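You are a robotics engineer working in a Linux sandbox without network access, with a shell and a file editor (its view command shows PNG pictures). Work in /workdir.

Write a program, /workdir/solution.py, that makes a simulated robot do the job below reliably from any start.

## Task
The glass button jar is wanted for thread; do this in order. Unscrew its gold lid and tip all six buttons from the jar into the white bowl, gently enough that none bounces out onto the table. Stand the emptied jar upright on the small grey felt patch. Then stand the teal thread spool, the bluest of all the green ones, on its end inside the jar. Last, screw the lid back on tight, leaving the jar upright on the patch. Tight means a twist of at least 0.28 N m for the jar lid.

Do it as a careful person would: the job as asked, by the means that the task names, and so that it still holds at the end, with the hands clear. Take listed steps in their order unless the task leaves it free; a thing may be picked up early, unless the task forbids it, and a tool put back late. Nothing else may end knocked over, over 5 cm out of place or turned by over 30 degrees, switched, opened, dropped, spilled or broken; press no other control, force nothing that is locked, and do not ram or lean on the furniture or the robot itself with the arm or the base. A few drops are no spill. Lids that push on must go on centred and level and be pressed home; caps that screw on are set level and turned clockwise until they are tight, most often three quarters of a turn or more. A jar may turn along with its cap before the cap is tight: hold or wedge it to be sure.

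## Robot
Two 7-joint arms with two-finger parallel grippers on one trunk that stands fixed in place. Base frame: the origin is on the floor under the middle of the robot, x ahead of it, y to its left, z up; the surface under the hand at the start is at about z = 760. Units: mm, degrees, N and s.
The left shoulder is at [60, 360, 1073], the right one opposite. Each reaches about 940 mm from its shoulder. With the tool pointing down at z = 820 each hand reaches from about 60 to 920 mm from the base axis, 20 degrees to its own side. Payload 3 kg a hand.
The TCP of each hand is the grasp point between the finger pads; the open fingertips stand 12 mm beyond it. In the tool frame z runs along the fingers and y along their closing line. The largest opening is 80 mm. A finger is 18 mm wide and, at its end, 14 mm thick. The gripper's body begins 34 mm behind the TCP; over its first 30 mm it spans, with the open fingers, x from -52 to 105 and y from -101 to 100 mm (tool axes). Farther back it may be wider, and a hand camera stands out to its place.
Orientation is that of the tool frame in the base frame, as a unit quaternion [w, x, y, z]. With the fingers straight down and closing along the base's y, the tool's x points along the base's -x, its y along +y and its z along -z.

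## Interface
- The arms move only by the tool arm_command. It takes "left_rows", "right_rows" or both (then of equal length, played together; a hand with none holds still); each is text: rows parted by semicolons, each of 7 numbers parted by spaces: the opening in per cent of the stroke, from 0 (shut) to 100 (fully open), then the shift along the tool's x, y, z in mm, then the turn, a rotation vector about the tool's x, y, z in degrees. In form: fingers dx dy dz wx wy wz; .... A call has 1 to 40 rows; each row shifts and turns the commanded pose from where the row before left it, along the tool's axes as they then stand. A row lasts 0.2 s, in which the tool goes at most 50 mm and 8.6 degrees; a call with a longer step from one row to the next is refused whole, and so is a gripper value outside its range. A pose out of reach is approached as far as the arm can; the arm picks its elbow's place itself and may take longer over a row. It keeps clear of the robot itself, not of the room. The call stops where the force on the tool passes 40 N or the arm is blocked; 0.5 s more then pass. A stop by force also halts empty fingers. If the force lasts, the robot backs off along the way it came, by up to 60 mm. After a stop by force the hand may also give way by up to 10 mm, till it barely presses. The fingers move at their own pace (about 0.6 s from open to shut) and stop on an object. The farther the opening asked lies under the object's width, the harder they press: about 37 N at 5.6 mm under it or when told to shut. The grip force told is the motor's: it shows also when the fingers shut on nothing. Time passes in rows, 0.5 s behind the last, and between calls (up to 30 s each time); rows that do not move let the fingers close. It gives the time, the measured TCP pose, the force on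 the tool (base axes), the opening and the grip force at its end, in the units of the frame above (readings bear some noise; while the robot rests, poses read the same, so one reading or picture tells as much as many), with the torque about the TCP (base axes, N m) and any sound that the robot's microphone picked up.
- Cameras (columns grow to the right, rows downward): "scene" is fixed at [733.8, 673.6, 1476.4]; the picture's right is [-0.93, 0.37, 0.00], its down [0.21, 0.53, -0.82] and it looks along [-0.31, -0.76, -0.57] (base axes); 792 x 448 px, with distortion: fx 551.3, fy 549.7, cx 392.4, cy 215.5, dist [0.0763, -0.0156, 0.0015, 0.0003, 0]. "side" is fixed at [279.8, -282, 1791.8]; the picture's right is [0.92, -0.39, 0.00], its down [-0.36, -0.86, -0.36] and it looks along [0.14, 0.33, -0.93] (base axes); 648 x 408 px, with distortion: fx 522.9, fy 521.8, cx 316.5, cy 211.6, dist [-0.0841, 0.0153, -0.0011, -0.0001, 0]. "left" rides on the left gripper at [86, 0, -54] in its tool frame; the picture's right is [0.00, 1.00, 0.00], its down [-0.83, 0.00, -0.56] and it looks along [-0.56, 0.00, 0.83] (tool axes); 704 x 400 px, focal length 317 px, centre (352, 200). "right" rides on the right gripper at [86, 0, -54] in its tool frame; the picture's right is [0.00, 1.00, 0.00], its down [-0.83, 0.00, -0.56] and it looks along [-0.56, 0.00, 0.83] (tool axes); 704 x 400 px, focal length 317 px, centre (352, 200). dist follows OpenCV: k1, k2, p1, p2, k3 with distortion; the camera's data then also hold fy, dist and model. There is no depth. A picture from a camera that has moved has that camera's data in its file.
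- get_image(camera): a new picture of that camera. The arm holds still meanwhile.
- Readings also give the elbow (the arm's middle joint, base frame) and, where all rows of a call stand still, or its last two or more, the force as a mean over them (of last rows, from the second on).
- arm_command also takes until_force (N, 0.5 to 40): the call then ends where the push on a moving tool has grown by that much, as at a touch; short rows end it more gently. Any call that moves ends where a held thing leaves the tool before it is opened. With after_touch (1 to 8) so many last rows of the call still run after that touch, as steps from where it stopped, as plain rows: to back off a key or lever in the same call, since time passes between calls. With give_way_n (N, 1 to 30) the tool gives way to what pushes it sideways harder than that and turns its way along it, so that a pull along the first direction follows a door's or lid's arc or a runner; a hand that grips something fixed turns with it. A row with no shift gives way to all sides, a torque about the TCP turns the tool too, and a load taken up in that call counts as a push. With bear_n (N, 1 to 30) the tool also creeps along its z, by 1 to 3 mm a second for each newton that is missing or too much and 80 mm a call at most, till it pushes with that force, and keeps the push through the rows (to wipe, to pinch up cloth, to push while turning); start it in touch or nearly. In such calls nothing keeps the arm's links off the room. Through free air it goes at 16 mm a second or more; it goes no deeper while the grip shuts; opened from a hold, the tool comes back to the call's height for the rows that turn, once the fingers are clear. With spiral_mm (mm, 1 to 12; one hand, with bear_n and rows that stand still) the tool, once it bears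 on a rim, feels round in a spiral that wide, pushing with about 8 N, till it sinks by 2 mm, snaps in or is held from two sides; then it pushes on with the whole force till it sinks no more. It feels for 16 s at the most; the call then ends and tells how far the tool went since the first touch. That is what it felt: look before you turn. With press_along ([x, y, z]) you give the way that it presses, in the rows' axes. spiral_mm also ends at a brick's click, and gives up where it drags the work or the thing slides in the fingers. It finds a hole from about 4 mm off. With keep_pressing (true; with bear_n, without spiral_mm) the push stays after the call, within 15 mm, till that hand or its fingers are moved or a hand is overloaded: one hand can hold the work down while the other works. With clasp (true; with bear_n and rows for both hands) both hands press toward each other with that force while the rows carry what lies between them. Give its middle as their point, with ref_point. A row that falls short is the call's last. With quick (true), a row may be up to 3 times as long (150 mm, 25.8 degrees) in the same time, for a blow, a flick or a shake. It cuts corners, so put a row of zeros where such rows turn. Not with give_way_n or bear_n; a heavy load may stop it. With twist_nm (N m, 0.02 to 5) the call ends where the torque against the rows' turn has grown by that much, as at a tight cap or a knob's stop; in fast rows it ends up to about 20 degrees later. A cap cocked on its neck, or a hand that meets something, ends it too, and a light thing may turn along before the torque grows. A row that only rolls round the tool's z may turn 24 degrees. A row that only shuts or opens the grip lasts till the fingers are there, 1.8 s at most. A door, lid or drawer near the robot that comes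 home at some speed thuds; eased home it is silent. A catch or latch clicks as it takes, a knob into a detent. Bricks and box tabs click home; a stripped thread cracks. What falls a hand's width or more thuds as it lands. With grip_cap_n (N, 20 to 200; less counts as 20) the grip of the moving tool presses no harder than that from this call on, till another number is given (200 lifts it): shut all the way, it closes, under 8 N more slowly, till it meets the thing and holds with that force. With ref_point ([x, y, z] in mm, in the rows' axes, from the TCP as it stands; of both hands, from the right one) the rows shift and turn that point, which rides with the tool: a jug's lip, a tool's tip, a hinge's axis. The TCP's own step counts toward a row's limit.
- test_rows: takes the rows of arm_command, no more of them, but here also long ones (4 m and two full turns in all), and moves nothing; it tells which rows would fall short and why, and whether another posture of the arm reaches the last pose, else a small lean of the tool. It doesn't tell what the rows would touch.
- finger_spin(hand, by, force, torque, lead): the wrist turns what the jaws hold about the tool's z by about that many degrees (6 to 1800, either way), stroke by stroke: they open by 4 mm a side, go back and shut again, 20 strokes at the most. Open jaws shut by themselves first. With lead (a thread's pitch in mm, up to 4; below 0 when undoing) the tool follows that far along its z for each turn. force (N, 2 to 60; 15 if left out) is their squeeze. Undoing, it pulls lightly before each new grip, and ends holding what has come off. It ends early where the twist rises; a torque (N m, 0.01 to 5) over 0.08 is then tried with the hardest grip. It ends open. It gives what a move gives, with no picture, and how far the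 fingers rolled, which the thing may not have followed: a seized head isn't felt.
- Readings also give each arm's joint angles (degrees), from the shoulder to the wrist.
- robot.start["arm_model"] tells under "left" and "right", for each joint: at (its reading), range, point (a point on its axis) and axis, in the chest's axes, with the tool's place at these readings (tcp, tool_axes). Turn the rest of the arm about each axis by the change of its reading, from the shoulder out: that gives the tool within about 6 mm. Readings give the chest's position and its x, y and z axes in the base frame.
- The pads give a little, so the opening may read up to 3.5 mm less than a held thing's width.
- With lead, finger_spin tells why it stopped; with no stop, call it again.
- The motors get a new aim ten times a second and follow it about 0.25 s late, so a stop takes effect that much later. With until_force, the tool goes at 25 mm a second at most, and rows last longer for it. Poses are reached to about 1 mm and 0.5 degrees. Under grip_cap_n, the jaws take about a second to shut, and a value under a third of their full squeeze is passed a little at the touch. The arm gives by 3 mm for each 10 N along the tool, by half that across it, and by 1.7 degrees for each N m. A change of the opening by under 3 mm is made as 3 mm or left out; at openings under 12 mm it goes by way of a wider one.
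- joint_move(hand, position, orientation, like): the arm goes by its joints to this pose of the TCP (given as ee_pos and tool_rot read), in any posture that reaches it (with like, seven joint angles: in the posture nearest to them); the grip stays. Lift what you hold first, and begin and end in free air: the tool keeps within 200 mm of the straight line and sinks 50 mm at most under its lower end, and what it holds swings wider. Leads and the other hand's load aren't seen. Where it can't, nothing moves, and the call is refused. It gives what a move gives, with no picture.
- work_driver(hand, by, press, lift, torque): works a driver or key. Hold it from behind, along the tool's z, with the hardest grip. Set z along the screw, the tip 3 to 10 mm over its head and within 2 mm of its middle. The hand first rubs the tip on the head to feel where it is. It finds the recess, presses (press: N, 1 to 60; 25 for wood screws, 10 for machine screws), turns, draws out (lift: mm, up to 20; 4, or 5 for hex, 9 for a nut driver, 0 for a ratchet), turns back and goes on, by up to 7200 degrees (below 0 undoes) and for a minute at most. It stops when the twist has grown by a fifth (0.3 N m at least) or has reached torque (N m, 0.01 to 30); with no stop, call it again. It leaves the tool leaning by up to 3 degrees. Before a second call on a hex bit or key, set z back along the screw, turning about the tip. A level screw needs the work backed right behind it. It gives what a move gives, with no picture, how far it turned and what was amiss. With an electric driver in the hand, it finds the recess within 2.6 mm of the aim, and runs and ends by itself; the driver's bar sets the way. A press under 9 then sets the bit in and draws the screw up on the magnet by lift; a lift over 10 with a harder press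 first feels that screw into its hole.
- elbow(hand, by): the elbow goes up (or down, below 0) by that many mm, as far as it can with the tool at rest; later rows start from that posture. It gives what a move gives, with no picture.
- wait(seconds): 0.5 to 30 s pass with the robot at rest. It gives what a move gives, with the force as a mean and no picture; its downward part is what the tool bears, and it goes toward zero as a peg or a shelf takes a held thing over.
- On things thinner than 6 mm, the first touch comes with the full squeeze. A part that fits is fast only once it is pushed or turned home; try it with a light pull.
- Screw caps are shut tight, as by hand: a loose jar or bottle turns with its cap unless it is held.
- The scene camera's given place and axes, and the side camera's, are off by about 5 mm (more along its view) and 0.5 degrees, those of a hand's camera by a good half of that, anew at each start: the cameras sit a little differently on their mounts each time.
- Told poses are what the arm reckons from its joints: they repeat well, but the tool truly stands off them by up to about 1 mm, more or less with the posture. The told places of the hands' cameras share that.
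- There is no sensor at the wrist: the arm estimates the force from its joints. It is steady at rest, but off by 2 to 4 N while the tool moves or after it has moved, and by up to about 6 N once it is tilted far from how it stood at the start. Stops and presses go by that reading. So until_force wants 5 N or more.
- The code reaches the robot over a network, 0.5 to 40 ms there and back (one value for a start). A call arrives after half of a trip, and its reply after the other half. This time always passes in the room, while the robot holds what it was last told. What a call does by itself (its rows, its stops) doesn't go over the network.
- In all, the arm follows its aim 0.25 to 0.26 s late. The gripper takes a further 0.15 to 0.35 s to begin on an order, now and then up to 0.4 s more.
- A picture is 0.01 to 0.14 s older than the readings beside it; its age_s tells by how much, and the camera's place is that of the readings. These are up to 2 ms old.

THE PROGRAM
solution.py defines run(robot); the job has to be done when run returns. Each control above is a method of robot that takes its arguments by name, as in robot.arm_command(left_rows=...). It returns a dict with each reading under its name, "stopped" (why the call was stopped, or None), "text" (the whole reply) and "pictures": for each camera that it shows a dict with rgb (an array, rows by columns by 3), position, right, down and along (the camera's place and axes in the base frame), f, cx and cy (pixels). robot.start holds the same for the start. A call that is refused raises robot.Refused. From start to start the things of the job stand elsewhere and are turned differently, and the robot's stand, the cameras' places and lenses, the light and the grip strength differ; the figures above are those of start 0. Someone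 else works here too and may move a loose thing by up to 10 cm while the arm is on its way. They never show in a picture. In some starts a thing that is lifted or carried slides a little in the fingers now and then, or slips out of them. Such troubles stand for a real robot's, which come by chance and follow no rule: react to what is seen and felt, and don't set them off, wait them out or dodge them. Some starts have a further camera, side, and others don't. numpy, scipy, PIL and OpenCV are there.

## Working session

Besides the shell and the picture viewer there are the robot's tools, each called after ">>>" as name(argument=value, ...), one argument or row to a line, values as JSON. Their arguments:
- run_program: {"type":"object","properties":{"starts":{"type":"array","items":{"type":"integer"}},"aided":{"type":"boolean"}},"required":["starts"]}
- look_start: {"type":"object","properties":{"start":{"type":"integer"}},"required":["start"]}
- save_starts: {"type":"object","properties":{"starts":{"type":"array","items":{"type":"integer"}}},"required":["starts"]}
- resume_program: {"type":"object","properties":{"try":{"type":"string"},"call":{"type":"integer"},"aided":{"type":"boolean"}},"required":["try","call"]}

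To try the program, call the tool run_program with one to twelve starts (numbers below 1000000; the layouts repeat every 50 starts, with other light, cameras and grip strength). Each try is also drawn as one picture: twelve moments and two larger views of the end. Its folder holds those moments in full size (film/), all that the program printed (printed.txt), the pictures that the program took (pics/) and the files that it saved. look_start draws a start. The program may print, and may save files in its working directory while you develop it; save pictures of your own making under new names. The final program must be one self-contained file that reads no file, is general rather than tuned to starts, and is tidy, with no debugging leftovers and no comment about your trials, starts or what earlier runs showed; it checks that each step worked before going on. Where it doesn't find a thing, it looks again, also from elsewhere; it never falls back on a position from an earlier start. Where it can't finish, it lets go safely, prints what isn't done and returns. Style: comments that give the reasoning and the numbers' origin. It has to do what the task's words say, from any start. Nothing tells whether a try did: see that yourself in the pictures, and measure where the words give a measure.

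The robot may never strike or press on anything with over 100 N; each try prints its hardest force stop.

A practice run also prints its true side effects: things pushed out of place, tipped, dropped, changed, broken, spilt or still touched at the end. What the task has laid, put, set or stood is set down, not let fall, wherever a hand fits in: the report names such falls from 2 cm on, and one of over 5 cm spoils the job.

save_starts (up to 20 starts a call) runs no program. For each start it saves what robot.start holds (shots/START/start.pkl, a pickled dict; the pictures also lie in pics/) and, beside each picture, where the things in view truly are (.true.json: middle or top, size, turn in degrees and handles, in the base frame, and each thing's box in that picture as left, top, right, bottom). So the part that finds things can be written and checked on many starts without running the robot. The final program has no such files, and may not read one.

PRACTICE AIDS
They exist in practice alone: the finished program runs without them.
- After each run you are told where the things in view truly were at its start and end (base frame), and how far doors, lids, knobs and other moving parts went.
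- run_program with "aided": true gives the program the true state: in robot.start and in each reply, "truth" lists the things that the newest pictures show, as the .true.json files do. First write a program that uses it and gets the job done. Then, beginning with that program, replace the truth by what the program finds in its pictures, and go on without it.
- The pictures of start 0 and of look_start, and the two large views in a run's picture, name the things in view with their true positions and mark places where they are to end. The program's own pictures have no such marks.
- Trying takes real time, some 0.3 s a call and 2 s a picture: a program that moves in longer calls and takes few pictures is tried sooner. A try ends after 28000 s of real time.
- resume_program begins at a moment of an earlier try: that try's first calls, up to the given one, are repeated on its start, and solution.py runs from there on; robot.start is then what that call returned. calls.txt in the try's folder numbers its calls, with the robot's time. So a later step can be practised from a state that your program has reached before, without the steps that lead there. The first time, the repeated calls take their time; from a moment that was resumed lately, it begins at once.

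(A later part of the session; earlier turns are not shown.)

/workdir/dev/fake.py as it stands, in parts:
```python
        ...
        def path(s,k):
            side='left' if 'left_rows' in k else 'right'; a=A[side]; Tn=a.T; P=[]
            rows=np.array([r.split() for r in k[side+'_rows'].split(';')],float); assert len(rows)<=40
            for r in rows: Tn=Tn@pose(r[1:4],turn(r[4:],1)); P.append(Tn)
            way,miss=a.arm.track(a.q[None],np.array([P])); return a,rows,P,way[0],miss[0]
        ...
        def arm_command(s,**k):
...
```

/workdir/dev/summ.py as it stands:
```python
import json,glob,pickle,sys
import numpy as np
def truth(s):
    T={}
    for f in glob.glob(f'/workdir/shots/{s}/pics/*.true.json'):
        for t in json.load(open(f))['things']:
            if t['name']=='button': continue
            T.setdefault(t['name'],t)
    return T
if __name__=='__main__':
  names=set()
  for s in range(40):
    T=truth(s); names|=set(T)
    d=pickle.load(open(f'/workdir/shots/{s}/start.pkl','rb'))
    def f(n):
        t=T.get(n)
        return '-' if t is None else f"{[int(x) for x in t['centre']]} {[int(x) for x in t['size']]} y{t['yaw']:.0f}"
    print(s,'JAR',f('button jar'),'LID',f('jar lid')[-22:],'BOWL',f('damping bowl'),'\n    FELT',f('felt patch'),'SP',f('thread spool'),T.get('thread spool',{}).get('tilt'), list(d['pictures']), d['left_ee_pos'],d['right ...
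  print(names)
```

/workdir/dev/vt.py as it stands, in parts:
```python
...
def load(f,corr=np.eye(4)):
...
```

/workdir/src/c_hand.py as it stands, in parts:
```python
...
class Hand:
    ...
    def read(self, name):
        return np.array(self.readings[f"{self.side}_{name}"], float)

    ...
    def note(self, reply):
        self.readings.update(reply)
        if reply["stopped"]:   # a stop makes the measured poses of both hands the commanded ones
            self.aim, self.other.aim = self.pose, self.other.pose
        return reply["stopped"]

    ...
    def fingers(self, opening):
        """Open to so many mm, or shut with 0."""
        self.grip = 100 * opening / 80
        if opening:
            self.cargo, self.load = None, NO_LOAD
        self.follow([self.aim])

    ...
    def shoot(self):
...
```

```bash
cd /workdir && cat src/c_hand.py; cat dev/dbg.py
```

```text
# ---------------------------------------------------------------- one hand

RANDOM = np.random.default_rng(0)   # proposes detours


def closeness(gap, margin):
    """Cost of coming nearer than margin: 0 outside it and 1 at contact."""
    return (1 - gap / margin).clip(0, 2.5) ** 2


class Hand:
    """Plans and makes the moves of one arm, and takes its pictures."""

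    def __init__(self, robot, side, readings, world):
        self.robot, self.side, self.readings, self.world = robot, side, readings, world
        self.arm = Arm(robot.start, side)
        self.other = None
        out = np.sign(self.arm.shoulder[1])   # out of the way is high up and outside the shoulder
        self.rest_pose = pose((300, 500 * out, 1150), tool(20 * out, -25))
        self.cargo = None          # name of what is held,
        self.width = 0.0           # its width between the fingers,
        self.held = np.eye(4)      # its pose in the tool frame
        self.load = NO_LOAD        # and the balls that cover it
        self.grip = 100.0
        self.aim = self.pose   # rows count from the commanded pose, so it is tracked here
        self.mount = np.linalg.inv(self.pose) @ told_pose(robot.start["pictures"][side])
        self.correction = None   # the camera's true place in its told frame, once measured
        self.gains = None        # its white balance

    def read(self, name):
        return np.array(self.readings[f"{self.side}_{name}"], float)

    @property
    def pose(self):
        return pose(self.read("ee_pos"), Rotation.from_quat(np.roll(self.read("tool_rot"), -1)).as_matrix())

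    @property
    def q(self):
        return np.radians(self.read("joint angles"))

    def holds(self, width):
        """Whether the shut fingers rest on something this wide; pads give by up to 3.5 mm."""
        return width - 5 < self.read("opening") < width + 2.5

    @property
    def loaded(self):
        """Whether the cargo is still between the fingers, if only by its neck or its edge."""
        return self.cargo is not None and self.read("opening") > self.width / 2

    # ---- planning

    def strain(self, way, skip=(), other_q=None, paired=False, load=None):
        """Cost of each of n sequences of postures; infinite where one collides or meets a limit.

        With paired, the two grippers may come close: the caller has laid them out to fit.
        """
        centres, radii = self.arm.balls(way, self.load if load is None else load)
        link = np.append(LINK, np.full(len(radii) - len(LINK), 7))
        things, height = self.world.things_gap(centres, skip), centres[..., 2] - TABLE
        things[..., BULK] -= 6           # the corners of the gripper's body stand out of its balls
        height[..., len(LINK):] += 5     # a load may rest on the table
        gap = np.minimum(things, height)
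        gap[..., link == 0] = np.inf
        others, other_radii = self.other.arm.balls(self.other.q if other_q is None else other_q,
                                                   self.other.load)
        between = (cdist(centres.reshape(-1, 3), others) - other_radii).reshape(gap.shape + (-1,))
        if paired:
            between[..., link == 7, np.argmax(LINK == 7):] = np.inf
        # joint_move refuses to bring the two forearms nearer than about 70 mm.
        forearms = between[..., (link > 2) & (link < 7), :][..., np.flatnonzero((LINK > 2) & (LINK < 7))].min((1, 2, 3))
        # The robot keeps its arms clear of its own body; 20 mm more stay out of that rule's way.
        own = np.linalg.norm(centres[..., link >= 6, None, :] - centres[..., None, link <= 3, :], axis=-1)
        gap[..., link >= 6] = np.minimum(gap[..., link >= 6], (own - radii[link <= 3]).min(-1) - 20)
        gap = np.minimum(gap, between.min(-1) - 5).min(1) - radii
        # The clutter map overstates what is there, so it makes a way dear but not impossible. Only
        # the fingers and small loads, which the caller places with more care, come close to it cheaply.
        clutter = self.world.clutter_gap(centres).min(1) - radii
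        bulky = np.append(BULK, np.arange(len(LINK), len(link)) if self.cargo == "jar" else BULK[:0])
        bulk = np.minimum(clutter, things.min(1) - radii - 4)[:, bulky]
        clutter = clutter[:, link > 1]
        room = self.arm.room(way).min(1)
        cost = (4 * closeness(room, 25) + 12 * closeness(forearms - 60, 45) + 0.5 * closeness(gap, 40).sum(1)
                + 0.7 * closeness(clutter, 30).sum(1) + 5 * closeness(bulk, 12).max(1) + (way[..., 2] ** 2).max(1))
        return np.where((room > 3) & (gap.min(1) > 0), cost, np.inf)

    def rank(self, paths, from_here=False, bias=None, **context):
        """The tool paths that the arm can follow, best first, as (cost, index, postures).

        Each starts in the posture that suits it best, or with from_here in the present one.
        """
        paths = [densify([self.pose] * from_here + list(path), 45, 12) for path in paths]
        length = max(map(len, paths), default=0)
        starts = [self.q[None] if from_here else self.arm.postures(path[0]) for path in paths]
        owner = np.repeat(np.arange(len(paths)), [len(s) for s in starts])
        if not len(owner):
            return []
        padded = np.array([path + path[-1:] * (length - len(path)) for path in paths])
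        way, miss = self.arm.track(np.concatenate(starts), padded[owner])
        way, owner = way[miss < 8], owner[miss < 8]
        if not len(owner):
            return []
        judged = way[:, 1:] if from_here else way
        cost = np.concatenate([self.strain(part, **context)
                               for part in np.array_split(judged, 1 + judged[..., 0].size // 2000)])
        cost += 0.15 * abs(way[:, 0] - self.q).sum(1) + 0.1 * abs(np.diff(way, axis=1)).sum((1, 2))
        if bias is not None:
            cost += np.array(bias)[owner]
        best = {}
        for i in np.argsort(cost):
            if np.isfinite(cost[i]):
                best.setdefault(owner[i], (cost[i], owner[i], way[i]))
        return list(best.values())

    def route(self, goal):
        """Postures that lead to goal in straight joint moves: directly, by one detour, or none."""
        def legs(vias, n):
            part = np.linspace(0, 1, n + 1)[1:, None]
            vias = vias[:, None]
            way = np.concatenate([self.q + part * (vias - self.q), vias + part * (goal - vias)], 1)
            return way[:, cramped * n // 3:]

        # An arm that stands too near a limit or a thing is let off for the first stretch.
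        cramped = int(np.isinf(self.strain(self.q[None, None])[0]))
        middle = (self.q + goal) / 2
        n = int(np.degrees(abs(goal - self.q).max()) / 4) + 4
        ends = self.strain(np.array([[self.q, goal]]))[0]
        direct = self.strain(legs(middle[None], n))[0]
        if direct < min(ends, 10) + 1:
            return [goal]
        for spread in (0.35, 0.7, 1.1):
            vias = middle + spread * RANDOM.normal(size=(50, 7))
            vias[::2, 1] -= spread   # a shoulder drawn back lifts the whole arm
            vias = vias.clip(self.arm.low + 0.15, self.arm.high - 0.15)
            cost = np.concatenate([self.strain(legs(part, n + 10)) for part in np.array_split(vias, 5)])
            cost += 0.15 * (abs(vias - self.q) + abs(goal - vias) - abs(goal - self.q)).sum(1)
            if cost.min() < direct:
                return [vias[cost.argmin()], goal]
            if np.isfinite(direct):
                return [goal]
        return []

    # ---- moving

    def note(self, reply):
        self.readings.update(reply)
        if reply["stopped"]:   # a stop makes the measured poses of both hands the commanded ones
            self.aim, self.other.aim = self.pose, self.other.pose
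        return reply["stopped"]

    def try_travel(self, goal, T):
        """Go through free air to T in the posture goal, in hops short enough to keep to the route.

        Tells whether the arm got there.
        """
        hops = []
        for via in self.route(goal):
            last = hops[-1] if hops else self.q
            hops += list(np.linspace(last, via, int(np.degrees(abs(via - last).max()) / 50) + 2)[1:])
        missed = True
        for q in hops:
            before = self.q, self.pose
            # After a hop that the robot refused, the next one cuts a corner that has to be checked.
            if missed and q is not hops[0] and np.isinf(self.strain(np.linspace(self.q, q, 20)[None, 1:])[0]):
                break
            try:
                stopped, missed = self.hop(q, T if q is hops[-1] else self.arm.tcp(q)), False
            except self.robot.Refused:
                stopped, missed = None, True
            if stopped:
                if "force" in stopped:   # something unseen is there: back off, and go round it from now on
                    self.world.add_clutter(self.arm.balls(self.q)[0][LINK >= 6])
                    self.hop(*before)
                raise Trouble(f"the {self.side} arm was stopped: {stopped}")
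        # joint_move keeps the two hands farther apart than they need be; rows can go the last bit.
        if missed and abs(goal - self.q).max() < 1 and self.rank([[T]], from_here=True) and self.can_follow([T]):
            self.go(T, step=20)
            return True
        return not missed

    def hop(self, q, T):
        stopped = self.note(self.robot.joint_move(
            hand=self.side, position=T[:3, 3].tolist(), like=np.degrees(q).tolist(),
            orientation=np.roll(Rotation.from_matrix(T[:3, :3]).as_quat(), 1).tolist()))
        self.aim = self.pose
        return stopped

    def reach(self, paths, **context):
        """Go to the start of the best of these tool paths, and tell which one it is."""
        for _, index, way in self.rank(paths, **context)[:6]:
            if self.try_travel(way[0], paths[index][0]):
                return index
        raise Trouble(f"the {self.side} arm cannot get there")

    def rows(self, poses):
        steps = [np.linalg.inv(a) @ b for a, b in zip(poses, poses[1:])]
        return "; ".join(" ".join(f"{x:.3f}" for x in (
            self.grip, *s[:3, 3], *Rotation.from_matrix(s[:3, :3]).as_rotvec(degrees=True))) for s in steps)

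    def can_follow(self, path):
        """The robot's own verdict on a path; it picks the elbow's place, so it has the last word."""
        poses = densify([self.aim, *path], 60, 15)
        poses = [poses[i] for i in np.unique(np.linspace(0, len(poses) - 1, 41).round().astype(int))]
        return "fall short" not in self.robot.test_rows(**{f"{self.side}_rows": self.rows(poses)})["text"]

    def follow(self, path, step=30.0, twist=7.0, **options):
        """Run rows from the commanded pose through the path. Gives the reason of a stop, if any."""
        poses = densify([self.aim, *path], step, twist)
        for first in range(0, len(poses) - 1, 40):
            part = poses[first:first + 41]
            reply = self.robot.arm_command(**{f"{self.side}_rows": self.rows(part)}, **options)
            self.aim = part[-1]
            if self.note(reply):
                return reply["stopped"]
            if "out of reach" in reply["text"]:
                self.aim = self.pose
                if np.linalg.norm(self.aim[:3, 3] - part[-1][:3, 3]) > 4:
                    raise Trouble(f"the {self.side} arm fell short")
        return None

    def go(self, *path, **options):
        """Rows in free air. They count from the measured pose, which cancels the arm's own error."""
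        self.aim = self.pose
        stopped = self.follow(path, **options)
        if stopped:
            raise Trouble(f"the {self.side} hand was stopped: {stopped}")

    def shift(self, by, **options):
        self.go(moved(self.pose, by), **options)

    def feel(self, T, step=2.0, force=6.0):
        """Go slowly to T and tell whether something was touched first.

        The force reading wanders by 2 to 4 N in motion, so a touch needs more than that.
        """
        self.aim = self.pose
        return bool(self.follow([T], step=step, until_force=force))

    def fingers(self, opening):
        """Open to so many mm, or shut with 0."""
        self.grip = 100 * opening / 80
        if opening:
            self.cargo, self.load = None, NO_LOAD
        self.follow([self.aim])

    # ---- seeing

    def shoot(self):
        reply = self.robot.get_image(camera=self.side)
        self.readings.update({k: v for k, v in reply.items() if k != "pictures"})
        picture = reply["pictures"][self.side]
        if self.gains is None:   # the first picture is one of the open table
            self.gains = table_tint(picture)
        shot = Shot(picture, np.eye(4) if self.correction is None else self.correction, self.gains)
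        shot.hide_gripper(self.pose, self.read("opening"), 4 if self.correction is None else 2)
        return shot

    def hide_load(self, shot):
        if self.cargo:
            corners = np.vstack([self.load[:, :3] + self.load[:, 3:] * d for d in (X, Y, Z, -X, -Y, -Z)])
            shot.shown[shot.cover(corners @ self.pose[:3, :3].T + self.pose[:3, 3])] = 0

    def view(self, target, distance, heading, slant):
        """Tool pose from which the camera sees target, slant degrees off the vertical.

        The target lies 8 degrees above the picture's middle, away from the fingers.
        """
        sight = turn(Z, heading) @ turn(Y, -slant) @ -Z
        R = tool(heading, slant + 8 - angle_between(self.mount[:3, 2], Z))
        return pose(target - distance * sight - R @ self.mount[:3, 3], R)

    def look(self, target, distance, slants=(0, 15, -15, 30, -30), headings=range(0, 360, 30), avoid=()):
        """Take a picture of target from the handiest of these directions.

        The other arm should not stand in the line of sight, nor the camera at a place in avoid.
        """
        views = [self.view(target, distance, h, s) for h in headings for s in slants]
        places = np.array([(T @ self.mount)[:3, 3] for T in views])
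        others, radii = self.other.arm.balls(self.other.q, self.other.load)
        gaps = np.array([(cdist(np.linspace(p, target, 10), others) - radii).min() for p in places])
        repeats = sum(closeness(np.linalg.norm(places - p, axis=1), distance / 2) for p in avoid)
        self.reach([[T] for T in views], bias=8 * closeness(gaps, 70) + 8 * repeats)
        shot = self.shoot()
        shot.hide_gripper(self.other.pose, self.other.read("opening"), 4)
        self.other.hide_load(shot)
        return shot




# ======== development wrapper (not part of the final program)
import pickle, time, functools, traceback, sys, os
np.set_printoptions(precision=1, suppress=True, linewidth=200)
_real_run = run; J0 = Job
RESUME = None
EXTRA = None
def run(robot):
    logf = open('log.txt', 'w'); posef = open('poses.txt', 'w'); S = dict(n=0, calls=0, depth=0, t=0.0, truth={}, job=None, stack=[])
    def log(*a):
        print('%4d %6.1f' % (S['calls'], S['t']), '  ' * S['depth'] + ' '.join(str(x) for x in a), file=logf, flush=True)
    globals()['LOG'] = log; globals()['DBG'] = S
    def take_truth(r):
        for t in r.get('truth') or []:
            if t['name'] == 'thread spool' and t['size'][0] != 35 or t['name'] == 'felt patch' and t['size'][:2] != [73, 103]: continue
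            S['truth'][t['name']] = t
    take_truth(robot.start)
    class P:
        Refused = robot.Refused
        start = robot.start
        def __getattr__(s, k):
            f = getattr(robot, k)
            def g(**kw):
                S['calls'] += 1
                if k == 'joint_move' and S['job'] is not None:
                    h = getattr(S['job'], kw['hand']); qs = np.linspace(h.q, np.radians(kw['like']), 12)
                    a, ra = h.arm.balls(qs); b, rb = h.other.arm.balls(h.other.q)
                    G = np.linalg.norm(a[:, :, None] - b, axis=-1) - ra[:, None] - rb
                    i = np.unravel_index(G.argmin(), G.shape); S['jm'] = 'gap %.0f (start %.0f end %.0f) links %d %d' % (G.min(), G[0].min(), G[-1].min(), LINK[i[1]], LINK[i[2]])
                    jm = (kw['hand'], h.q, np.radians(kw['like']), h.other.q)
                    S.setdefault('jms', []).append([jm, False]); pickle.dump(S['jms'], open('jms.pk', 'wb'))
                try: r = f(**kw)
                except robot.Refused as e:
                    S['calls'] -= 1; log('REFUSED', k, str(e)[:200], S.get('jm'))
                    if k == 'joint_move' and S.get('jms'): S['jms'].pop(); pickle.dump(S['jms'], open('jms.pk', 'wb'))
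                    raise
                S['t'] = r.get('t', S['t']); S['last'] = r
                if 'left_ee_pos' in r and k != 'test_rows': print(S['calls'], k[:5], *[f"{h[0].upper()} {r[h + '_ee_pos']} o{r[h + '_opening']} F{r[h + '_force']} M{r[h + '_moment']} q{[round(x) for x in r[h + '_joint angles']]}".replace(', ', ',') for h in ('left', 'right')], file=posef, flush=True)
                if k == 'get_image': take_truth(r)
                if k == 'test_rows':
                    if 'fall short' in r['text']: log('test_rows:', r['text'][:160].replace('\n', ' '))
                elif r.get('stopped'): log('STOP', k, str(r['stopped'])[:150], 'F', r['left_force'], r['right_force'])
                for line in r['text'].split('\n'):
                    if k != 'test_rows' and any(w in line for w in ('sound', 'heard', 'out of reach', 'thud', 'click')): log('TEXT', line[:160])
                return r
            return g
    def short(v):
        if isinstance(v, np.ndarray):
            if v.shape == (4, 4): return 'T%s z%s' % (v[:3, 3], (v[:3, 2] * 100).round().astype(int))
            return str(v) if v.size < 8 else 'arr'
        if isinstance(v, Hand): return v.side
        if isinstance(v, (float, np.floating)): return '%.2f' % v
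        if isinstance(v, (list, tuple)): return '[%d]' % len(v) if len(v) > 3 else '(' + ','.join(short(x) for x in v) + ')'
        if isinstance(v, (int, str, bool, np.integer, np.bool_)) or v is None: return str(v)
        return '.'
    def err(name, p):
        t = S['truth'].get(name)
        return '' if t is None or p is None else 'err %s' % (np.array(p[:2]) - t['centre'][:2])
    def trace(owner, name, brief=False):
        f = getattr(owner, name) if not isinstance(owner, dict) else owner[name]
        @functools.wraps(f)
        def g(*a, **k):
            if owner is J0: S['job'] = a[0]
            who = (a[0].side + '.') if owner is Hand else ''
            args = ' '.join(short(x) for x in a[1:])
            if not brief: log(who + name, args); S['depth'] += 1; S['stack'].append(name)
            if owner is J0 and not S['stack'][:-1] and name != 'let_go' and not brief:
                j = a[0]; rb = j.left.robot; j.left.robot = j.right.robot = None; sh = j.__dict__.pop('shot', None)
                pics = j.left.readings.pop('pictures', None)
                try: pickle.dump(state_of(j), open('state_%d_%s.st' % (S['calls'], name), 'wb'))
                finally: j.left.robot = j.right.robot = rb; j.shot = sh
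            t0 = time.process_time()
            try: r = f(*a, **k)
            except Trouble as e:
                log('!!', name, e); raise
            finally:
                if not brief: S['depth'] -= 1; S['stack'].pop()
            dt = time.process_time() - t0
            extra = ''
            if name in ('see_jar', 'see_bowl', 'see_felt', 'see_lid', 'see_spool'):
                j = a[0]; key = name[4:]; p = getattr(j, key); p = p[:3, 3] if p.ndim == 2 else p
                extra = '%s %s' % (p, err(dict(jar='button jar', bowl='damping bowl', felt='felt patch', lid='jar lid', spool='thread spool')[key], p))
            if name == 'calibrate': extra = short(a[1].correction)
            if name == 'fingers': extra = 'opening %.1f' % a[0].read('opening')
            if name == 'feel': extra = short(a[0].pose)
            if brief or r is not None or extra: log((who + name + ' ' + args) if brief else '<' + name, '->', short(r), extra, 'cpu %.1f' % dt if dt > 1 and brief else '')
            return r
        if isinstance(owner, dict): owner[name] = g
        else: setattr(owner, name, g)
    def state_of(j):
        d = {k: tuple(v._replace(holder=None)) if isinstance(v, Hold) else v for k, v in j.__dict__.items() if k not in ('left', 'right', 'world', 'robot', 'worker', 'holder')}
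        hands = {h.side: {k: v for k, v in h.__dict__.items() if k not in ('robot', 'other', 'world', 'readings', 'arm')} for h in (j.left, j.right)}
        return d, hands, j.world.__dict__, dict(arm_model=robot.start.get('arm_model'), **{'chest position': robot.start.get('chest position')})
    for name, f in list(Job.__dict__.items()):
        if callable(f) and name not in QUIET and not name.startswith('__'): trace(Job, name, name in BRIEF)
    for name in ('rank', 'fingers', 'feel', 'try_travel'): trace(Hand, name, True)
    for name in GLOBALS:
        if name in globals(): trace(globals(), name, True)
    shoot = Hand.shoot
    def shoot2(h):
        s = shoot(h); r = S['last']; p = dict(r['pictures'][h.side])
        p.update(truth=r.get('truth'), tcp=h.pose, other=h.other.pose, other_opening=float(h.other.read('opening')), gains=h.gains, corr=np.eye(4) if h.correction is None else h.correction, opening=float(h.read('opening')), margin=4 if h.correction is None else 2, held=h.held, other_held=h.other.held)
        name = '%03d_%s_%s.pkl' % (S['calls'], [x for x in S['stack'] if x not in ('locate',)][-1] if S['stack'] else 'x', h.side)
        pickle.dump(p, open(name, 'wb')); log('shot', name); return s
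    Hand.shoot = shoot2
    proxy = P()
    try:
        if RESUME:
            d, hands, world, start = pickle.load(open(RESUME[0], 'rb'))
            S['calls'] = int(os.path.basename(RESUME[0]).split('_')[1])
            first = pickle.load(open('/workdir/dev/pics0.pkl', 'rb'))
            P.start = dict(robot.start, **{k: v for k, v in start.items() if v is not None}, pictures=first)
            robot.start.update({k: v for k, v in start.items() if v is not None})
            job = Job(proxy); job.__dict__.update(d); job.world.__dict__.update(world); job.hold = job.hold and Hold(*job.hold)
            for h in (job.left, job.right): h.__dict__.update(hands[h.side])
            if EXTRA: return EXTRA(job, proxy)
            work(job, proxy, RESUME[1])
        else: _real_run(proxy)
    except Exception:
        print(traceback.format_exc()[-900:]); log(traceback.format_exc())
QUIET = ('attempt', 'persist', 'on_felt', 'set_jar', 'set_lid', 'set_spool', 'set_bowl', 'level_paths', 'over_mouth', 'into_mouth', 'free_spots', 'jar_in', 'locate')
BRIEF = ('spool_grips',)
GLOBALS = ('find_lid', 'find_ring', 'find_bowl', 'find_felt', 'find_spool', 'camera_correction', 'bluest_green', 'fit_outline')
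def work(job, robot, first):
    global Job
    keep = Job
    class Skip:
        def __init__(s, r): s.on = False
        def __getattr__(s, k):
            f = getattr(job, k)
            def g():
                if k == first: s.on = True
                if s.on: return f()
            return g if k in ('survey', 'open_jar', 'pour', 'check_empty', 'jar_to_felt', 'spool_to_jar', 'close_jar') else f
    Job = Skip
    _real_run(robot)
```

```bash
cd /workdir && ./mk d && python3 dev/fake.py 0 1 22 37 2>&1 | tail -12; ls runs/063_start137/*.st; ls runs/063_start151/*.st
```

```text
2387 solution.py
0: t 458 cpu 6 calls 321 felt [0. 0.] tilt 170 fall 56 turn 9 | Done.
1: t 495 cpu 6 calls 352 felt [-0.  0.] tilt 170 fall 56 turn 10 | Done.
22: t 427 cpu 5 calls 308 felt [ 0. -0.] tilt 170 fall 57 turn 9 | Done.
37: t 501 cpu 6 calls 352 felt [0. 0.] tilt 170 fall 56 turn 9 | Done.
runs/063_start137/state_0_survey.st
runs/063_start137/state_115_pour.st
runs/063_start137/state_129_pour.st
runs/063_start137/state_162_check_empty.st
runs/063_start137/state_186_spool_to_jar.st
runs/063_start137/state_233_spool_to_jar.st
runs/063_start137/state_254_spool_to_jar.st
runs/063_start137/state_276_spool_to_jar.st
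runs/063_start137/state_296_spool_to_jar.st
runs/063_start137/state_316_spool_to_jar.st
runs/063_start137/state_336_spool_to_jar.st
runs/063_start137/state_356_spool_to_jar.st
runs/063_start137/state_63_open_jar.st
runs/063_start151/state_0_survey.st
runs/063_start151/state_118_pour.st
runs/063_start151/state_136_check_empty.st
runs/063_start151/state_162_spool_to_jar.st
runs/063_start151/state_211_spool_to_jar.st
runs/063_start151/state_299_close_jar.st
runs/063_start151/state_356_close_jar.st
runs/063_start151/state_450_close_jar.st
runs/063_start151/state_485_close_jar.st
runs/063_start151/state_624_jar_to_felt.st
runs/063_start151/state_65_open_jar.st
```

```bash
cd /workdir && ./mk d runs/063_start137/state_254_spool_to_jar.st spool_to_jar
```

```text
2389 solution.py
```

>>> resume_program(
  try="063_start137",
  call=254,
  aided=true,
)

```text
start 137: the program ran to its end; ended at 563 s after 137 calls; force stops 0; side effects: none; picture: runs/064_start137/film.png
truly, at the start (base frame, mm): button jar middle [395.0, 75.0, 809.0], turned -160.0 degrees; damping bowl middle [351.0, -234.0, 786.0], turned 111.0 degrees; button middle [382.0, 70.0, 766.0], turned -160.0 degrees; button middle [406.0, 66.0, 766.0], turned -120.0 degrees; button middle [397.0, 89.0, 766.0], turned -80.0 degrees; button middle [393.0, 61.0, 769.0], turned -40.0 degrees; button middle [408.0, 80.0, 769.0], turned 0.0 degrees; button middle [384.0, 84.0, 769.0], turned 40.0 degrees; felt patch middle [397.0, 208.0, 761.0], turned 45.0 degrees; thread spool middle [808.0, 89.0, 778.0], turned 31.0 degrees; snap press lever middle [812.0, -260.0, 1070.0], turned to -0.0 degrees (shut 0.0, open 32.0); jar lid middle [395.0, 75.0, 854.0], turned -160.0 degrees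; moss green thread spool middle [618.0, 228.0, 775.0], turned 34.0 degrees; forest green thread spool middle [646.0, 245.0, 775.0], turned 33.0 degrees; lint roller middle [669.0, 346.0, 785.0], turned 1.0 degrees; handwheel middle [755.0, 531.0, 975.0], turned to -0.0 degrees (shut 0.0, open 360.0)
truly, at the end (base frame, mm): button jar middle [397.0, 209.0, 812.0], turned 100.0 degrees; damping bowl middle [351.0, -234.0, 786.0], turned 111.0 degrees; button middle [334.0, -237.0, 772.0], turned 10.0 degrees; button middle [368.0, -242.0, 769.0], turned 139.0 degrees; button middle [350.0, -253.0, 769.0], turned 47.0 degrees; button middle [374.0, -223.0, 774.0], turned 39.0 degrees; button middle [328.0, -252.0, 774.0], turned 54.0 degrees; button middle [354.0, -230.0, 771.0], turned -141.0 degrees; felt patch middle [399.0, 209.0, 761.0], turned 45.0 degrees; thread spool middle [394.0, 207.0, 795.0], turned -13.0 degrees; jar lid middle [397.0, 209.0, 857.0], turned 80.0 degrees; stitch length dial middle [694.0, 601.0, 978.0], turned to -20.0 degrees (shut -60.0, open 60.0)
truly, parts that move: snap press lever turns from 0 (shut) to 32 (open) degrees: -0 at the start, -0 to -0 on the way, -0 at the end; handwheel turns from 0 (shut) to 360 (open) degrees: -0 at the start, -0 to -0 on the way, -0 at the end; press ram slides from 0 (shut) to 39 (open) mm: -0 at the start, -0 to -0 on the way, -0 at the end; stitch length dial turns from -60 (shut) to 60 (open) degrees: -20 at the start, -20 to -20 on the way, -20 at the end; bobbin winder shaft turns from 0 (shut) to 360 (open) degrees: 0 at the start, 0 to 0 on the way, 0 at the end; lint roller drum turns from 0 (shut) to 360 (open) degrees: 0 at the start, 0 to 0 on the way, 0 at the end; stitch pattern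 dial turns from -60 (shut) to 60 (open) degrees: -60 at the start, -60 to -60 on the way, -60 at the end
The lid is tightened to about 0.64 N m.
Done.
```

```bash
cd /workdir && ./lg 064_start137 254 300 | cut -c1-170 | head -70; grep -n "!!" runs/064_start137/log.txt | head
```

```text
 254 0.0 spool_to_jar 
 254 0.0 jar_to_felt 
 254 0.0 see_felt 
 256 386.1 shot 256_see_felt_left.pkl
 256 386.1 find_felt [396.7 206.2 760.] 110 [396.8 209.5 763.] T[396.7 206.2 763.]  -> (T[396.7 206.2 763.] ,0.80) 
 256 386.1 <see_felt [396.7 206.2 763.] err [-0.3 -1.8] 
 256 386.1 see_jar 
 258 387.7 shot 258_see_jar_left.pkl
 258 387.7 find_lid 864 [396.8 209.5 861.] 110 [6] 
 258 387.7 find_ring 763 [396.8 209.5 861.] 110 [6] -> T[397. 209.8 762.6]  
 258 387.7 <see_jar [397. 209.8 763.] err [-0. -1.2] 
 258 387.7 spool_in_jar 
 258 387.7 see_jar 
 260 388.6 shot 260_see_jar_left.pkl
 260 388.6 find_lid 864 [397. 209.8 861.] 110 [6] 
 260 388.6 find_ring 763 [397. 209.8 861.] 110 [6] -> T[396.8 209.6 762.5]  
 260 388.6 <see_jar [396.8 209.6 763.] err [-0.2 -1.4] 
 262 390.5 shot 262_spool_in_jar_left.pkl
 262 390.5 insert_spool 
 262 390.5 pick_spool 
 262 390.5 see_spool 
 264 392.6 shot 264_see_spool_left.pkl
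 264 392.6 bluest_green [578.7 39.4 777.5] 110 -> ([609.7 36.4 785.],0.53,0.36) 
 264 392.6 find_spool [578.7 39.4 777.5] 110 -> T[612.7 39.4 786.2]  
 266 393.8 shot 266_see_spool_left.pkl
 266 393.8 bluest_green [612.7 39.4 777.5] 110 -> ([607.7 34.4 785.],0.54,0.39) 
 266 393.8 find_spool [612.7 39.4 777.5] 110 -> T[613.1 39.6 786.2]  
 266 393.8 <see_spool [613.1 39.6 786.2] err [-0.9 -0.4] 
 266 393.8 spool_grips -> [12] 
 267 395.2 left.fingers 42 opening 42.0 
 271 402.5 spool_shift 
 272 402.5 shot 272_spool_shift_left.pkl
 272 402.5 <spool_shift -> [-0.6 -1.7 -0.] 
 273 403.4 descend left T[613.1 38.9 809.5] z[-25 -43 -87] 6
 274 405.7 left.feel T[613.1 38.9 809.5] z[-25 -43 -87] -> False T[612.7 38.8 809.2] z[-25 -44 -86] 
 274 405.7 take left spool T[612.6 38. 786.2]  35
 275 407.4 left.fingers 0 opening 34.6 
 277 409.1 shot 277_pick_spool_left.pkl
 277 409.1 see_spool_in_hand .
 277 409.1 <pick_spool -> True 
 279 412.5 line_up
 283 417.6 shot 283_line_up_left.pkl
 284 417.6 shot 284_line_up_right.pkl
 284 417.6 find_ring 763 [396.8 209.6 763.] 30 [6] -> T[398. 210.3 764.7]  
 284 417.6 find_ring 763 [396.8 209.6 763.] 30 [6] -> T[397.8 207.7 762.7]  
 284 417.6 see_spool_in_hand . .
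 286 418.5 shot 286_line_up_left.pkl
 287 418.5 shot 287_line_up_right.pkl
 287 418.5 find_ring 763 [398. 210.3 763.] 30 [6] -> T[398.2 210. 764.6]  
 287 418.5 find_ring 763 [398. 210.3 763.] 30 [6] -> T[397.8 207.9 762.7]  
 287 418.5 see_spool_in_hand . .
 287 418.5 descend left T[397. 211.3 877.5] z[-41 -35 -84] 4
 288 421.5 left.feel T[397. 211.3 877.5] z[-41 -35 -84] -> False T[396. 211.1 877.1] z[-41 -35 -84] 
 289 422.8 left.fingers 55 opening 54.6 
 293 429.2 keep_spool_upright 
 293 429.2 spool_in_jar 
 293 429.2 see_jar 
 297 434.3 shot 297_see_jar_left.pkl
 297 434.3 find_lid 864 [398.2 210. 861.] 110 [6] 
 297 434.3 find_ring 763 [398.2 210. 861.] 110 [6] -> T[397. 208.7 762.8]  
 297 434.3 <see_jar [397. 208.7 763.] err [0. -2.3] 
 299 435.5 shot 299_spool_in_jar_left.pkl
 299 435.5 <spool_in_jar -> 0.20 
 299 435.5 close_jar 
 299 435.5 see_jar 
```

```bash
cd /workdir && python3 - <<'E'
import pickle,glob,os
for run in ['063_start151','063_start158','064_start137']:
    fs=sorted(glob.glob(f'runs/{run}/*.pkl'))
    last=None
    for f in fs:
        p=pickle.load(open(f,'rb'))
        t=p.get('truth') or []
        sp=[x for x in t if x['name']=='thread spool' and x['size'][0]==35]
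        jar=[x for x in t if x['name']=='button jar']
        if sp and jar and abs(sp[0]['centre'][0]-jar[0]['centre'][0])<30 and abs(sp[0]['centre'][1]-jar[0]['centre'][1])<30:
            import numpy as np
            d=np.array(sp[0]['centre'])-jar[0]['centre']
            cur=(tuple(d),sp[0].get('tilt'))
            if cur!=last: print(run,os.path.basename(f),d,sp[0].get('tilt'))
            last=cur
E
```

```text
063_start151 241_line_up_left.pkl [ 0.  1. 92.] 1
063_start151 244_line_up_left.pkl [ 0. -1. 84.] 1
063_start151 247_line_up_left.pkl [-1. -1. 86.] 0
063_start151 259_see_jar_left.pkl [  2.  -6. -17.] 12
063_start151 279_see_jar_in_hand_right.pkl [  3.  -6. -16.] 12
063_start151 284_see_jar_in_hand_right.pkl [-11.   0. -17.] 0
063_start151 297_see_jar_left.pkl [-10.   0. -17.] 0
063_start151 359_see_jar_left.pkl [  0.  -2. -17.] 19
063_start151 382_see_jar_in_hand_right.pkl [  1.  -2. -17.] 19
063_start151 387_see_jar_in_hand_right.pkl [-10.   0. -17.] 0
063_start151 453_see_jar_left.pkl [ -1.  -1. -17.] 19
063_start151 475_see_jar_in_hand_right.pkl [  0.  -1. -17.] 19
063_start151 515_see_jar_in_hand_right.pkl [-10.   2. -17.] 2
063_start151 527_see_jar_left.pkl [-10.   2. -17.] 0
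063_start151 549_see_jar_left.pkl [-10.   5. -17.] 0
063_start151 585_see_jar_in_hand_right.pkl [ -9.   5. -17.] 0
063_start151 616_close_jar_right.pkl [ -9.   4. -17.] 0
063_start151 626_see_felt_left.pkl [ -8.   4. -17.] 0
063_start151 650_see_felt_left.pkl [-10.   2. -17.] 0
063_start158 207_line_up_left.pkl [-1.  0. 90.] 1
063_start158 210_line_up_left.pkl [-1.  0. 85.] 1
063_start158 213_line_up_left.pkl [-1.  0. 86.] 1
063_start158 224_see_jar_left.pkl [  2.  -5. -17.] 15
063_start158 245_see_jar_in_hand_right.pkl [  3.  -4. -17.] 15
063_start158 250_see_jar_in_hand_right.pkl [ -1.  10. -17.] 0
063_start158 341_close_jar_right.pkl [ -1.  11. -17.] 0
064_start137 283_line_up_left.pkl [ 1.  0. 90.] 176
064_start137 284_line_up_right.pkl [ 0.  0. 90.] 176
064_start137 286_line_up_left.pkl [ 1.  0. 85.] 175
064_start137 297_see_jar_left.pkl [ -3.  -2. -17.] 180
```

```bash
cd /workdir && cat > dev/tilt.py <<'E'
import pickle,glob,os,sys
import numpy as np
for pre in sys.argv[1:]:
  for run in sorted(glob.glob(f'runs/{pre}*')):
    fs=sorted(glob.glob(f'{run}/*.pkl'),key=lambda f:int(os.path.basename(f).split('_')[0]) if os.path.basename(f)[0].isdigit() else 0)
    seq=[]
    for f in fs:
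        n=os.path.basename(f)
        if not any(k in n for k in ('see_jar','close','see_felt','seat','hold_jar','spool_in_jar','pick_lid','see_lid')): continue
        if int(n.split('_')[0])<170: continue
        p=pickle.load(open(f,'rb'))
        t=p.get('truth') or []
        sp=[x for x in t if x['name']=='thread spool' and x['size'][0]==35]
        jar=[x for x in t if x['name']=='button jar']
        if sp and jar and np.hypot(*(np.array(sp[0]['centre'])-jar[0]['centre'])[:2])<30:
            tl=sp[0].get('tilt'); tl=min(tl,180-tl)
            if not seq or abs(seq[-1][1]-tl)>2: seq.append((n.split('_')[0],tl))
            lastn=n
    print(run[5:],' '.join(f'{a}:{b}' for a,b in seq),'| last',lastn if seq else '')
E
python3 dev/tilt.py 060 061 062 063 056 052
```

```text
060_start117 236:0 | last 343_see_jar_left.pkl
060_start118 239:12 260:0 | last 363_see_jar_left.pkl
060_start119 224:0 | last 340_see_jar_left.pkl
060_start120 225:0 | last 313_see_jar_left.pkl
060_start121 235:0 | last 374_see_jar_left.pkl
060_start122 226:0 | last 310_see_jar_left.pkl
060_start123 225:0 | last 313_see_jar_left.pkl
060_start124 297:12 324:0 | last 433_see_jar_left.pkl
060_start125 252:0 | last 450_see_jar_left.pkl
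060_start153 223:0 | last 315_see_jar_left.pkl
061_start126 228:0 | last 322_see_jar_left.pkl
061_start127 281:0 | last 374_see_jar_left.pkl
061_start128 218:0 | last 305_see_jar_left.pkl
061_start130 226:0 | last 319_see_jar_left.pkl
061_start131 248:0 | last 411_see_jar_left.pkl
061_start132 230:0 | last 367_see_jar_left.pkl
061_start133 235:0 | last 331_see_jar_left.pkl
061_start135 254:0 | last 344_see_jar_left.pkl
061_start136 227:0 | last 315_see_jar_left.pkl
061_start139 266:0 | last 392_see_jar_left.pkl
062_start127 229:0 | last 332_see_jar_left.pkl
062_start133 269:0 | last 362_see_jar_left.pkl
063_start137  | last 
063_start138 227:0 | last 361_see_jar_left.pkl
063_start150 234:0 | last 333_see_jar_left.pkl
063_start151 259:12 284:0 359:19 387:0 453:19 515:2 | last 652_see_jar_left.pkl
063_start152 220:0 | last 312_see_jar_left.pkl
063_start154 267:0 | last 360_see_jar_left.pkl
063_start155 267:0 | last 354_see_jar_left.pkl
063_start156 220:0 | last 309_see_jar_left.pkl
063_start157 220:0 | last 326_see_jar_left.pkl
063_start158 224:15 250:0 | last 354_see_jar_left.pkl
056_start103 254:0 | last 338_see_jar_left.pkl
056_start105 227:0 | last 308_see_jar_left.pkl
056_start106 257:0 | last 354_see_jar_left.pkl
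056_start110 241:0 | last 327_see_jar_left.pkl
056_start111 230:0 | last 326_see_jar_left.pkl
056_start112 229:0 | last 311_see_jar_left.pkl
056_start113 262:0 | last 347_see_jar_left.pkl
056_start114 235:0 | last 325_see_jar_left.pkl
056_start115 227:13 253:1 | last 352_see_jar_left.pkl
056_start116 235:0 | last 322_see_jar_left.pkl
052_start100 234:0 | last 325_see_jar_left.pkl
052_start101 275:0 | last 372_see_jar_left.pkl
052_start102 226:0 | last 316_see_jar_left.pkl
052_start103 229:0 | last 320_see_jar_left.pkl
052_start104 258:0 | last 353_see_jar_left.pkl
052_start107 222:0 | last 307_see_jar_left.pkl
052_start108 221:0 | last 311_see_jar_left.pkl
052_start109 229:0 | last 317_see_jar_left.pkl
052_start129 259:0 | last 347_see_jar_left.pkl
052_start134 231:0 | last 317_see_jar_left.pkl
```

```bash
cd /workdir && ./lg 063_start151 325 358 | cut -c1-190 | head -60; awk '$1>=330 && $1<=356' runs/063_start151/poses.txt | cut -c1-120
```

```text
 325 463.6 hold_jar [8]
 326 464.7 left.fingers 80 opening 79.8 
 330 468.1 shot 330_hold_jar_left.pkl
 330 468.1 find_lid 864 [343.8 446.7 763.] 60 [6] 
 330 468.1 find_ring 763 [343.8 446.7 763.] 60 [6] -> T[343.8 449. 762.6]  
 332 469.5 shot 332_hold_jar_left.pkl
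 332 469.5 find_lid 864 [343.8 449. 763.] 60 [6] 
 332 469.5 find_ring 763 [343.8 449. 763.] 60 [6] -> T[343.2 449.2 762.9]  
 334 470.7 shot 334_hold_jar_left.pkl
 334 470.7 find_lid 864 [343.2 449.2 763.] 60 [6] 
 334 470.7 find_ring 763 [343.2 449.2 763.] 60 [6] -> T[343.3 448.9 763.6]  
 334 470.7 descend left T[345.3 454.6 816.] z[-34 -93 -14]
 335 473.4 left.feel T[345.3 454.6 816.] z[-34 -93 -14] -> False T[345.2 455. 816.] z[-34 -93 -14] 
 336 474.2 take left jar T[343.3 448.9 763.]  64
 337 475.8 left.fingers 0 opening 61.6 
 337 475.8 lid_hand_over [5]
 339 476.7 test_rows: right hand would fall short: row 8 (row 8: the arm would meet the other arm; short by 0.0 mm and 7.0 degrees; no clear posture r
 339 476.7 !! lid_hand_over the arm has no room to turn the lid here
 339 476.7 !! close_jar the arm has no room to turn the lid here
 339 476.7 let_go 
 339 476.7 free_worker 
 339 476.7 on_neck 
 339 476.7 <on_neck -> False 
 340 478.0 put_aside right [8]
 342 482.3 set_down right T[359.8 298.6 775.9] z[7 42 -90]
 344 487.9 STOP arm_command stopped in row 20 (right hand): the force on the tool changed by as much as was asked; the commanded pose now lies on the 
 344 487.9 right.feel T[359.8 298.6 760.9] z[7 42 -90] -> True T[359. 298.6 775.9] z[7 42 -91] 
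 345 489.0 right.fingers 79 opening 79.0 
 347 491.2 free_holder 
 347 491.2 release_jar 
 348 492.3 left.fingers 80 opening 79.6 
 356 510.1 close_jar 
 356 510.1 see_jar 
331 arm_c L [372.0,525.3,815.9] o79.8 F[1.5,1.6,3.5] M[0.35,-0.06,-0.18] q[-37,43,-7,113,29,105,7] R [335.5,422.1,945.1]
333 arm_c L [358.6,492.4,816.3] o79.8 F[1.0,1.5,2.0] M[0.13,-0.1,-0.2] q[-36,40,-6,120,30,101,7] R [335.5,422.1,944.9] o
335 arm_c L [345.2,455.0,816.0] o79.8 F[1.3,0.4,1.0] M[0.12,-0.12,-0.19] q[-34,37,-5,127,32,98,6] R [335.5,422.3,944.8] 
336 arm_c L [345.5,455.0,816.1] o79.8 F[1.1,1.3,1.5] M[0.13,-0.16,-0.17] q[-34,37,-5,127,32,98,6] R [335.6,422.3,944.9] 
337 arm_c L [345.2,454.8,816.1] o61.6 F[2.0,1.5,1.4] M[0.06,-0.21,-0.36] q[-34,37,-5,127,32,97,6] R [335.6,422.3,944.8] 
338 joint L [345.2,454.8,816.1] o61.6 F[1.8,2.0,1.5] M[0.1,-0.21,-0.36] q[-34,37,-5,127,32,97,6] R [335.1,424.7,944.7] o
340 arm_c L [345.2,454.8,816.1] o61.6 F[1.9,1.7,1.6] M[0.09,-0.21,-0.38] q[-34,37,-5,127,32,97,6] R [334.9,424.6,985.0] 
341 joint L [345.2,454.9,816.2] o61.6 F[1.6,1.3,1.7] M[0.13,-0.17,-0.41] q[-34,37,-5,127,32,97,6] R [476.3,283.6,846.7] 
342 joint L [345.2,454.9,816.2] o61.6 F[2.2,0.9,1.8] M[0.12,-0.19,-0.4] q[-34,37,-5,127,32,97,6] R [359.6,299.1,820.8] o
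343 arm_c L [345.2,454.9,816.1] o61.6 F[2.6,1.3,1.8] M[0.14,-0.15,-0.41] q[-34,37,-5,127,32,97,6] R [359.1,298.8,791.2] 
344 arm_c L [345.2,454.8,816.2] o61.6 F[2.4,1.1,1.6] M[0.11,-0.15,-0.41] q[-34,37,-5,127,32,97,6] R [359.0,298.6,775.9] 
345 arm_c L [345.2,454.8,816.2] o61.6 F[2.3,1.1,1.8] M[0.13,-0.15,-0.41] q[-34,37,-5,127,32,97,6] R [358.9,298.5,775.9] 
346 arm_c L [345.2,454.9,816.1] o61.6 F[2.2,1.2,1.8] M[0.14,-0.14,-0.41] q[-34,37,-5,127,32,97,6] R [359.9,299.0,855.5] 
347 arm_c L [345.2,454.9,816.1] o61.6 F[2.6,1.3,1.6] M[0.14,-0.15,-0.42] q[-34,37,-5,127,32,97,6] R [359.5,299.1,924.9] 
348 arm_c L [345.2,454.8,816.2] o79.6 F[2.3,0.7,1.7] M[0.14,-0.15,-0.42] q[-34,37,-5,127,32,97,6] R [359.4,299.3,925.0] 
350 arm_c L [371.6,524.9,876.3] o79.6 F[1.7,1.2,0.3] M[0.11,0.01,-0.3] q[-37,35,-8,116,29,110,10] R [359.4,299.4,924.9] 
351 joint L [371.7,524.9,876.3] o79.6 F[0.0,0.5,1.2] M[0.22,-0.09,-0.18] q[-37,35,-8,116,29,110,10] R [505.5,82.5,986.7]
352 joint L [371.3,525.2,876.4] o79.6 F[0.7,1.7,2.4] M[0.31,-0.11,-0.25] q[-37,35,-8,116,29,110,10] R [528.4,-173.7,1057
353 joint L [371.5,524.9,876.4] o79.6 F[0.9,1.8,2.1] M[0.33,-0.14,-0.27] q[-37,35,-8,116,29,110,10] R [451.6,-395.2,1114
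354 joint L [371.3,524.9,876.6] o79.6 F[1.1,1.6,2.3] M[0.25,-0.25,-0.23] q[-37,35,-8,116,29,110,10] R [300.1,-499.4,1149
355 joint L [357.7,517.9,1033.3] o79.6 F[1.9,1.6,4.3] M[0.26,-0.15,-0.16] q[-32,0,-6,127,14,106,-1] R [300.7,-499.8,1149
356 joint L [299.7,499.9,1150.2] o79.6 F[0.2,0.2,2.4] M[0.18,-0.01,0.0] q[-34,-34,5,137,-1,101,-11] R [300.8,-499.8,1149
```

```bash
cd /workdir && ls dev/*.py | tr '\n' ' '; cat dev/x_flip.py | head -30; grep -n "" runs/063_start151/calls.txt | sed -n 333,340p | cut -c1-200; python3 - <<'E'
import pickle,glob,os
import numpy as np
for n in (297,330,334,359,424,428,453):
  for f in glob.glob(f'/workdir/runs/063_start151/{n}_*.pkl'):
    p=pickle.load(open(f,'rb'))
    for t in p['truth']:
        if t['name']=='button jar' or (t['name']=='thread spool' and t['size'][0]==35) or t['name']=='felt patch': print(os.path.basename(f),t['name'],t['centre'],t.get('tilt'),t.get('turn'))
E
```

```text
dev/b_empty.py dev/b_felt.py dev/b_inhand.py dev/b_shift.py dev/b_spool.py dev/btn.py dev/dbg.py dev/ed.py dev/fake.py dev/gaps.py dev/hc.py dev/k.py dev/kin0.py dev/kin1.py dev/ld.py dev/lib0.py dev/mk_felt.py dev/mont.py dev/moved.py dev/pm.py dev/s1.py dev/st.py dev/summ.py dev/tight.py dev/tilt.py dev/top.py dev/vis0.py dev/vt.py dev/x1.py dev/x2.py dev/x3.py dev/x4.py dev/x5.py dev/x6.py dev/x7.py dev/x8.py dev/x_carry.py dev/x_flip.py dev/x_short.py dev/x_wait.py dev/xv.py 
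def EXTRA(job, robot):
    job.divide = 0.55
    job.rest(job.holder)
    job.pick_lid()
    job.pass_lid()
    job.let_go()
    work(job, robot, 'close_jar')
333:333 470.7 s arm_command
334:334 470.7 s get_image
335:335 473.4 s arm_command
336:336 474.2 s arm_command
337:337 475.8 s arm_command
338:338 476.7 s joint_move
339:339 476.7 s test_rows
340:340 478.0 s arm_command
297_see_jar_left.pkl button jar [341.0, 447.0, 812.0] 0 None
297_see_jar_left.pkl felt patch [336.0, 448.0, 761.0] 0 None
297_see_jar_left.pkl thread spool [331.0, 447.0, 795.0] 0 None
297_see_jar_left.pkl felt patch [571.0, 485.0, 761.0] 0 None
330_hold_jar_left.pkl button jar [341.0, 447.0, 812.0] 0 None
330_hold_jar_left.pkl felt patch [336.0, 448.0, 761.0] 0 None
330_hold_jar_left.pkl thread spool [331.0, 447.0, 795.0] 0 None
330_hold_jar_left.pkl felt patch [571.0, 485.0, 761.0] 0 None
334_hold_jar_left.pkl button jar [341.0, 447.0, 812.0] 0 None
334_hold_jar_left.pkl felt patch [336.0, 448.0, 761.0] 0 None
334_hold_jar_left.pkl thread spool [331.0, 447.0, 795.0] 0 None
334_hold_jar_left.pkl felt patch [571.0, 485.0, 761.0] 0 None
359_see_jar_left.pkl button jar [342.0, 447.0, 812.0] 0 None
359_see_jar_left.pkl felt patch [337.0, 448.0, 761.0] 0 None
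359_see_jar_left.pkl thread spool [342.0, 445.0, 795.0] 19 None
359_see_jar_left.pkl felt patch [571.0, 485.0, 761.0] 0 None
428_hold_jar_left.pkl button jar [343.0, 448.0, 812.0] 0 None
428_hold_jar_left.pkl felt patch [337.0, 448.0, 761.0] 0 None
428_hold_jar_left.pkl thread spool [333.0, 448.0, 795.0] 0 None
428_hold_jar_left.pkl felt patch [571.0, 485.0, 761.0] 0 None
453_see_jar_left.pkl button jar [344.0, 448.0, 812.0] 0 None
453_see_jar_left.pkl felt patch [338.0, 448.0, 761.0] 0 None
453_see_jar_left.pkl thread spool [343.0, 447.0, 795.0] 19 None
453_see_jar_left.pkl felt patch [571.0, 485.0, 761.0] 0 None
```

```bash
cd /workdir && grep -n "def spool_lean" -A32 src/e_see.py; cat > dev/x_jolt.py <<'E'
MODE = 'fast'
def EXTRA(job, robot):
    h = job.left
    h.grip = 100.0; h.aim = h.pose; h.cargo = None
    job.right.aim = job.right.pose; job.right.grip = 0
    def tell(tag):
        h.shoot(); T = DBG['truth']
        print(tag, 'jar', T['button jar']['centre'], T['button jar'].get('tilt'), 'spool', T['thread spool']['centre'], T['thread spool'].get('tilt'), 'o', h.read('opening'), 't', DBG['t'])
    tell('before')
    if MODE == 'fast':
        h.fingers(0)
    else:
        rows = '; '.join(f'{100 * o / 80:.2f} 0 0 0 0 0 0' for o in (74, 70.9, 67.8, 64.7, 61.6, 0))
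        h.note(robot.arm_command(left_rows=rows)); h.grip = 0
    tell('shut'); robot.wait(seconds=1); tell('shut')
    h.fingers(80); tell('open'); robot.wait(seconds=1); tell('open')
E
./mk d runs/063_start151/state_299_close_jar.st close_jar dev/x_jolt.py
```

```text
325:def spool_lean(shot, jar):
326-    """How far the core is off the middle of the thread, seen from straight above; None if the jar
327-    holds no spool. Resting on the thread's edge, 16 degrees over, the spool shows 4 mm or more."""
328-    values, _, points = shot.plan(greens(shot, 0.8)[0], jar[2] + JAR_FLOOR + STUB + SPOOL_L, jar, JAR_R, 0.5)
329-    whole = ndimage.binary_fill_holes(values > 0.5)
330-    core = ndimage.binary_opening(whole & (values <= 0.5), iterations=5)
331-    if whole.sum() * 0.5 ** 2 < 0.6 * np.pi * SPOOL_R ** 2:
332-        return None
333-    return apart(points[core].mean(0), points[whole].mean(0)) if core.any() else SPOOL_R
334-
335-
336-def bare_table(shot):
337-    """Mask of the table's bare top: the largest smooth and colourless stretch of the picture."""
338-    light, yellow, green = shot.tones(1.2)
339-    rough = np.hypot(*np.gradient(light)) > 0.022
340-    level = np.percentile(light[shot.shown > 0], 75)
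341-    plain = ~rough & (np.hypot(yellow, green) < 0.16) & (light > level - 1.0) & (shot.shown > 0)
342-    # Specks are grain or stains; opening then cuts the leaks through faint outlines.
343-    labels, _ = ndimage.label(~plain, np.ones((3, 3)))
344-    plain |= np.bincount(labels.ravel())[labels] < 25
345-    labels, _ = ndimage.label(ndimage.binary_opening(plain, np.hypot(*stencil(4, 1)) < 4.5))
346-    sizes = np.bincount(labels.ravel())
347-    sizes[0] = 0
348-    return labels == sizes.argmax()
349-
350-
351-def stereo_points(first, second):
352-    """Points that stand above the table, from two shots of which second is taken further right."""
353-    uv = np.dstack(np.indices(first.shown.shape)[::-1]) + 0.5
354-    ground = first.hit(uv, TABLE)
355-    # Laid over each other at the table's level, the shots differ only by the parallax of height.
356-    there = second.project(ground)
357-    pair = [np.log(rgb + 8) for rgb in (first.rgb, sample(second.rgb, there))]
2405 solution.py
```

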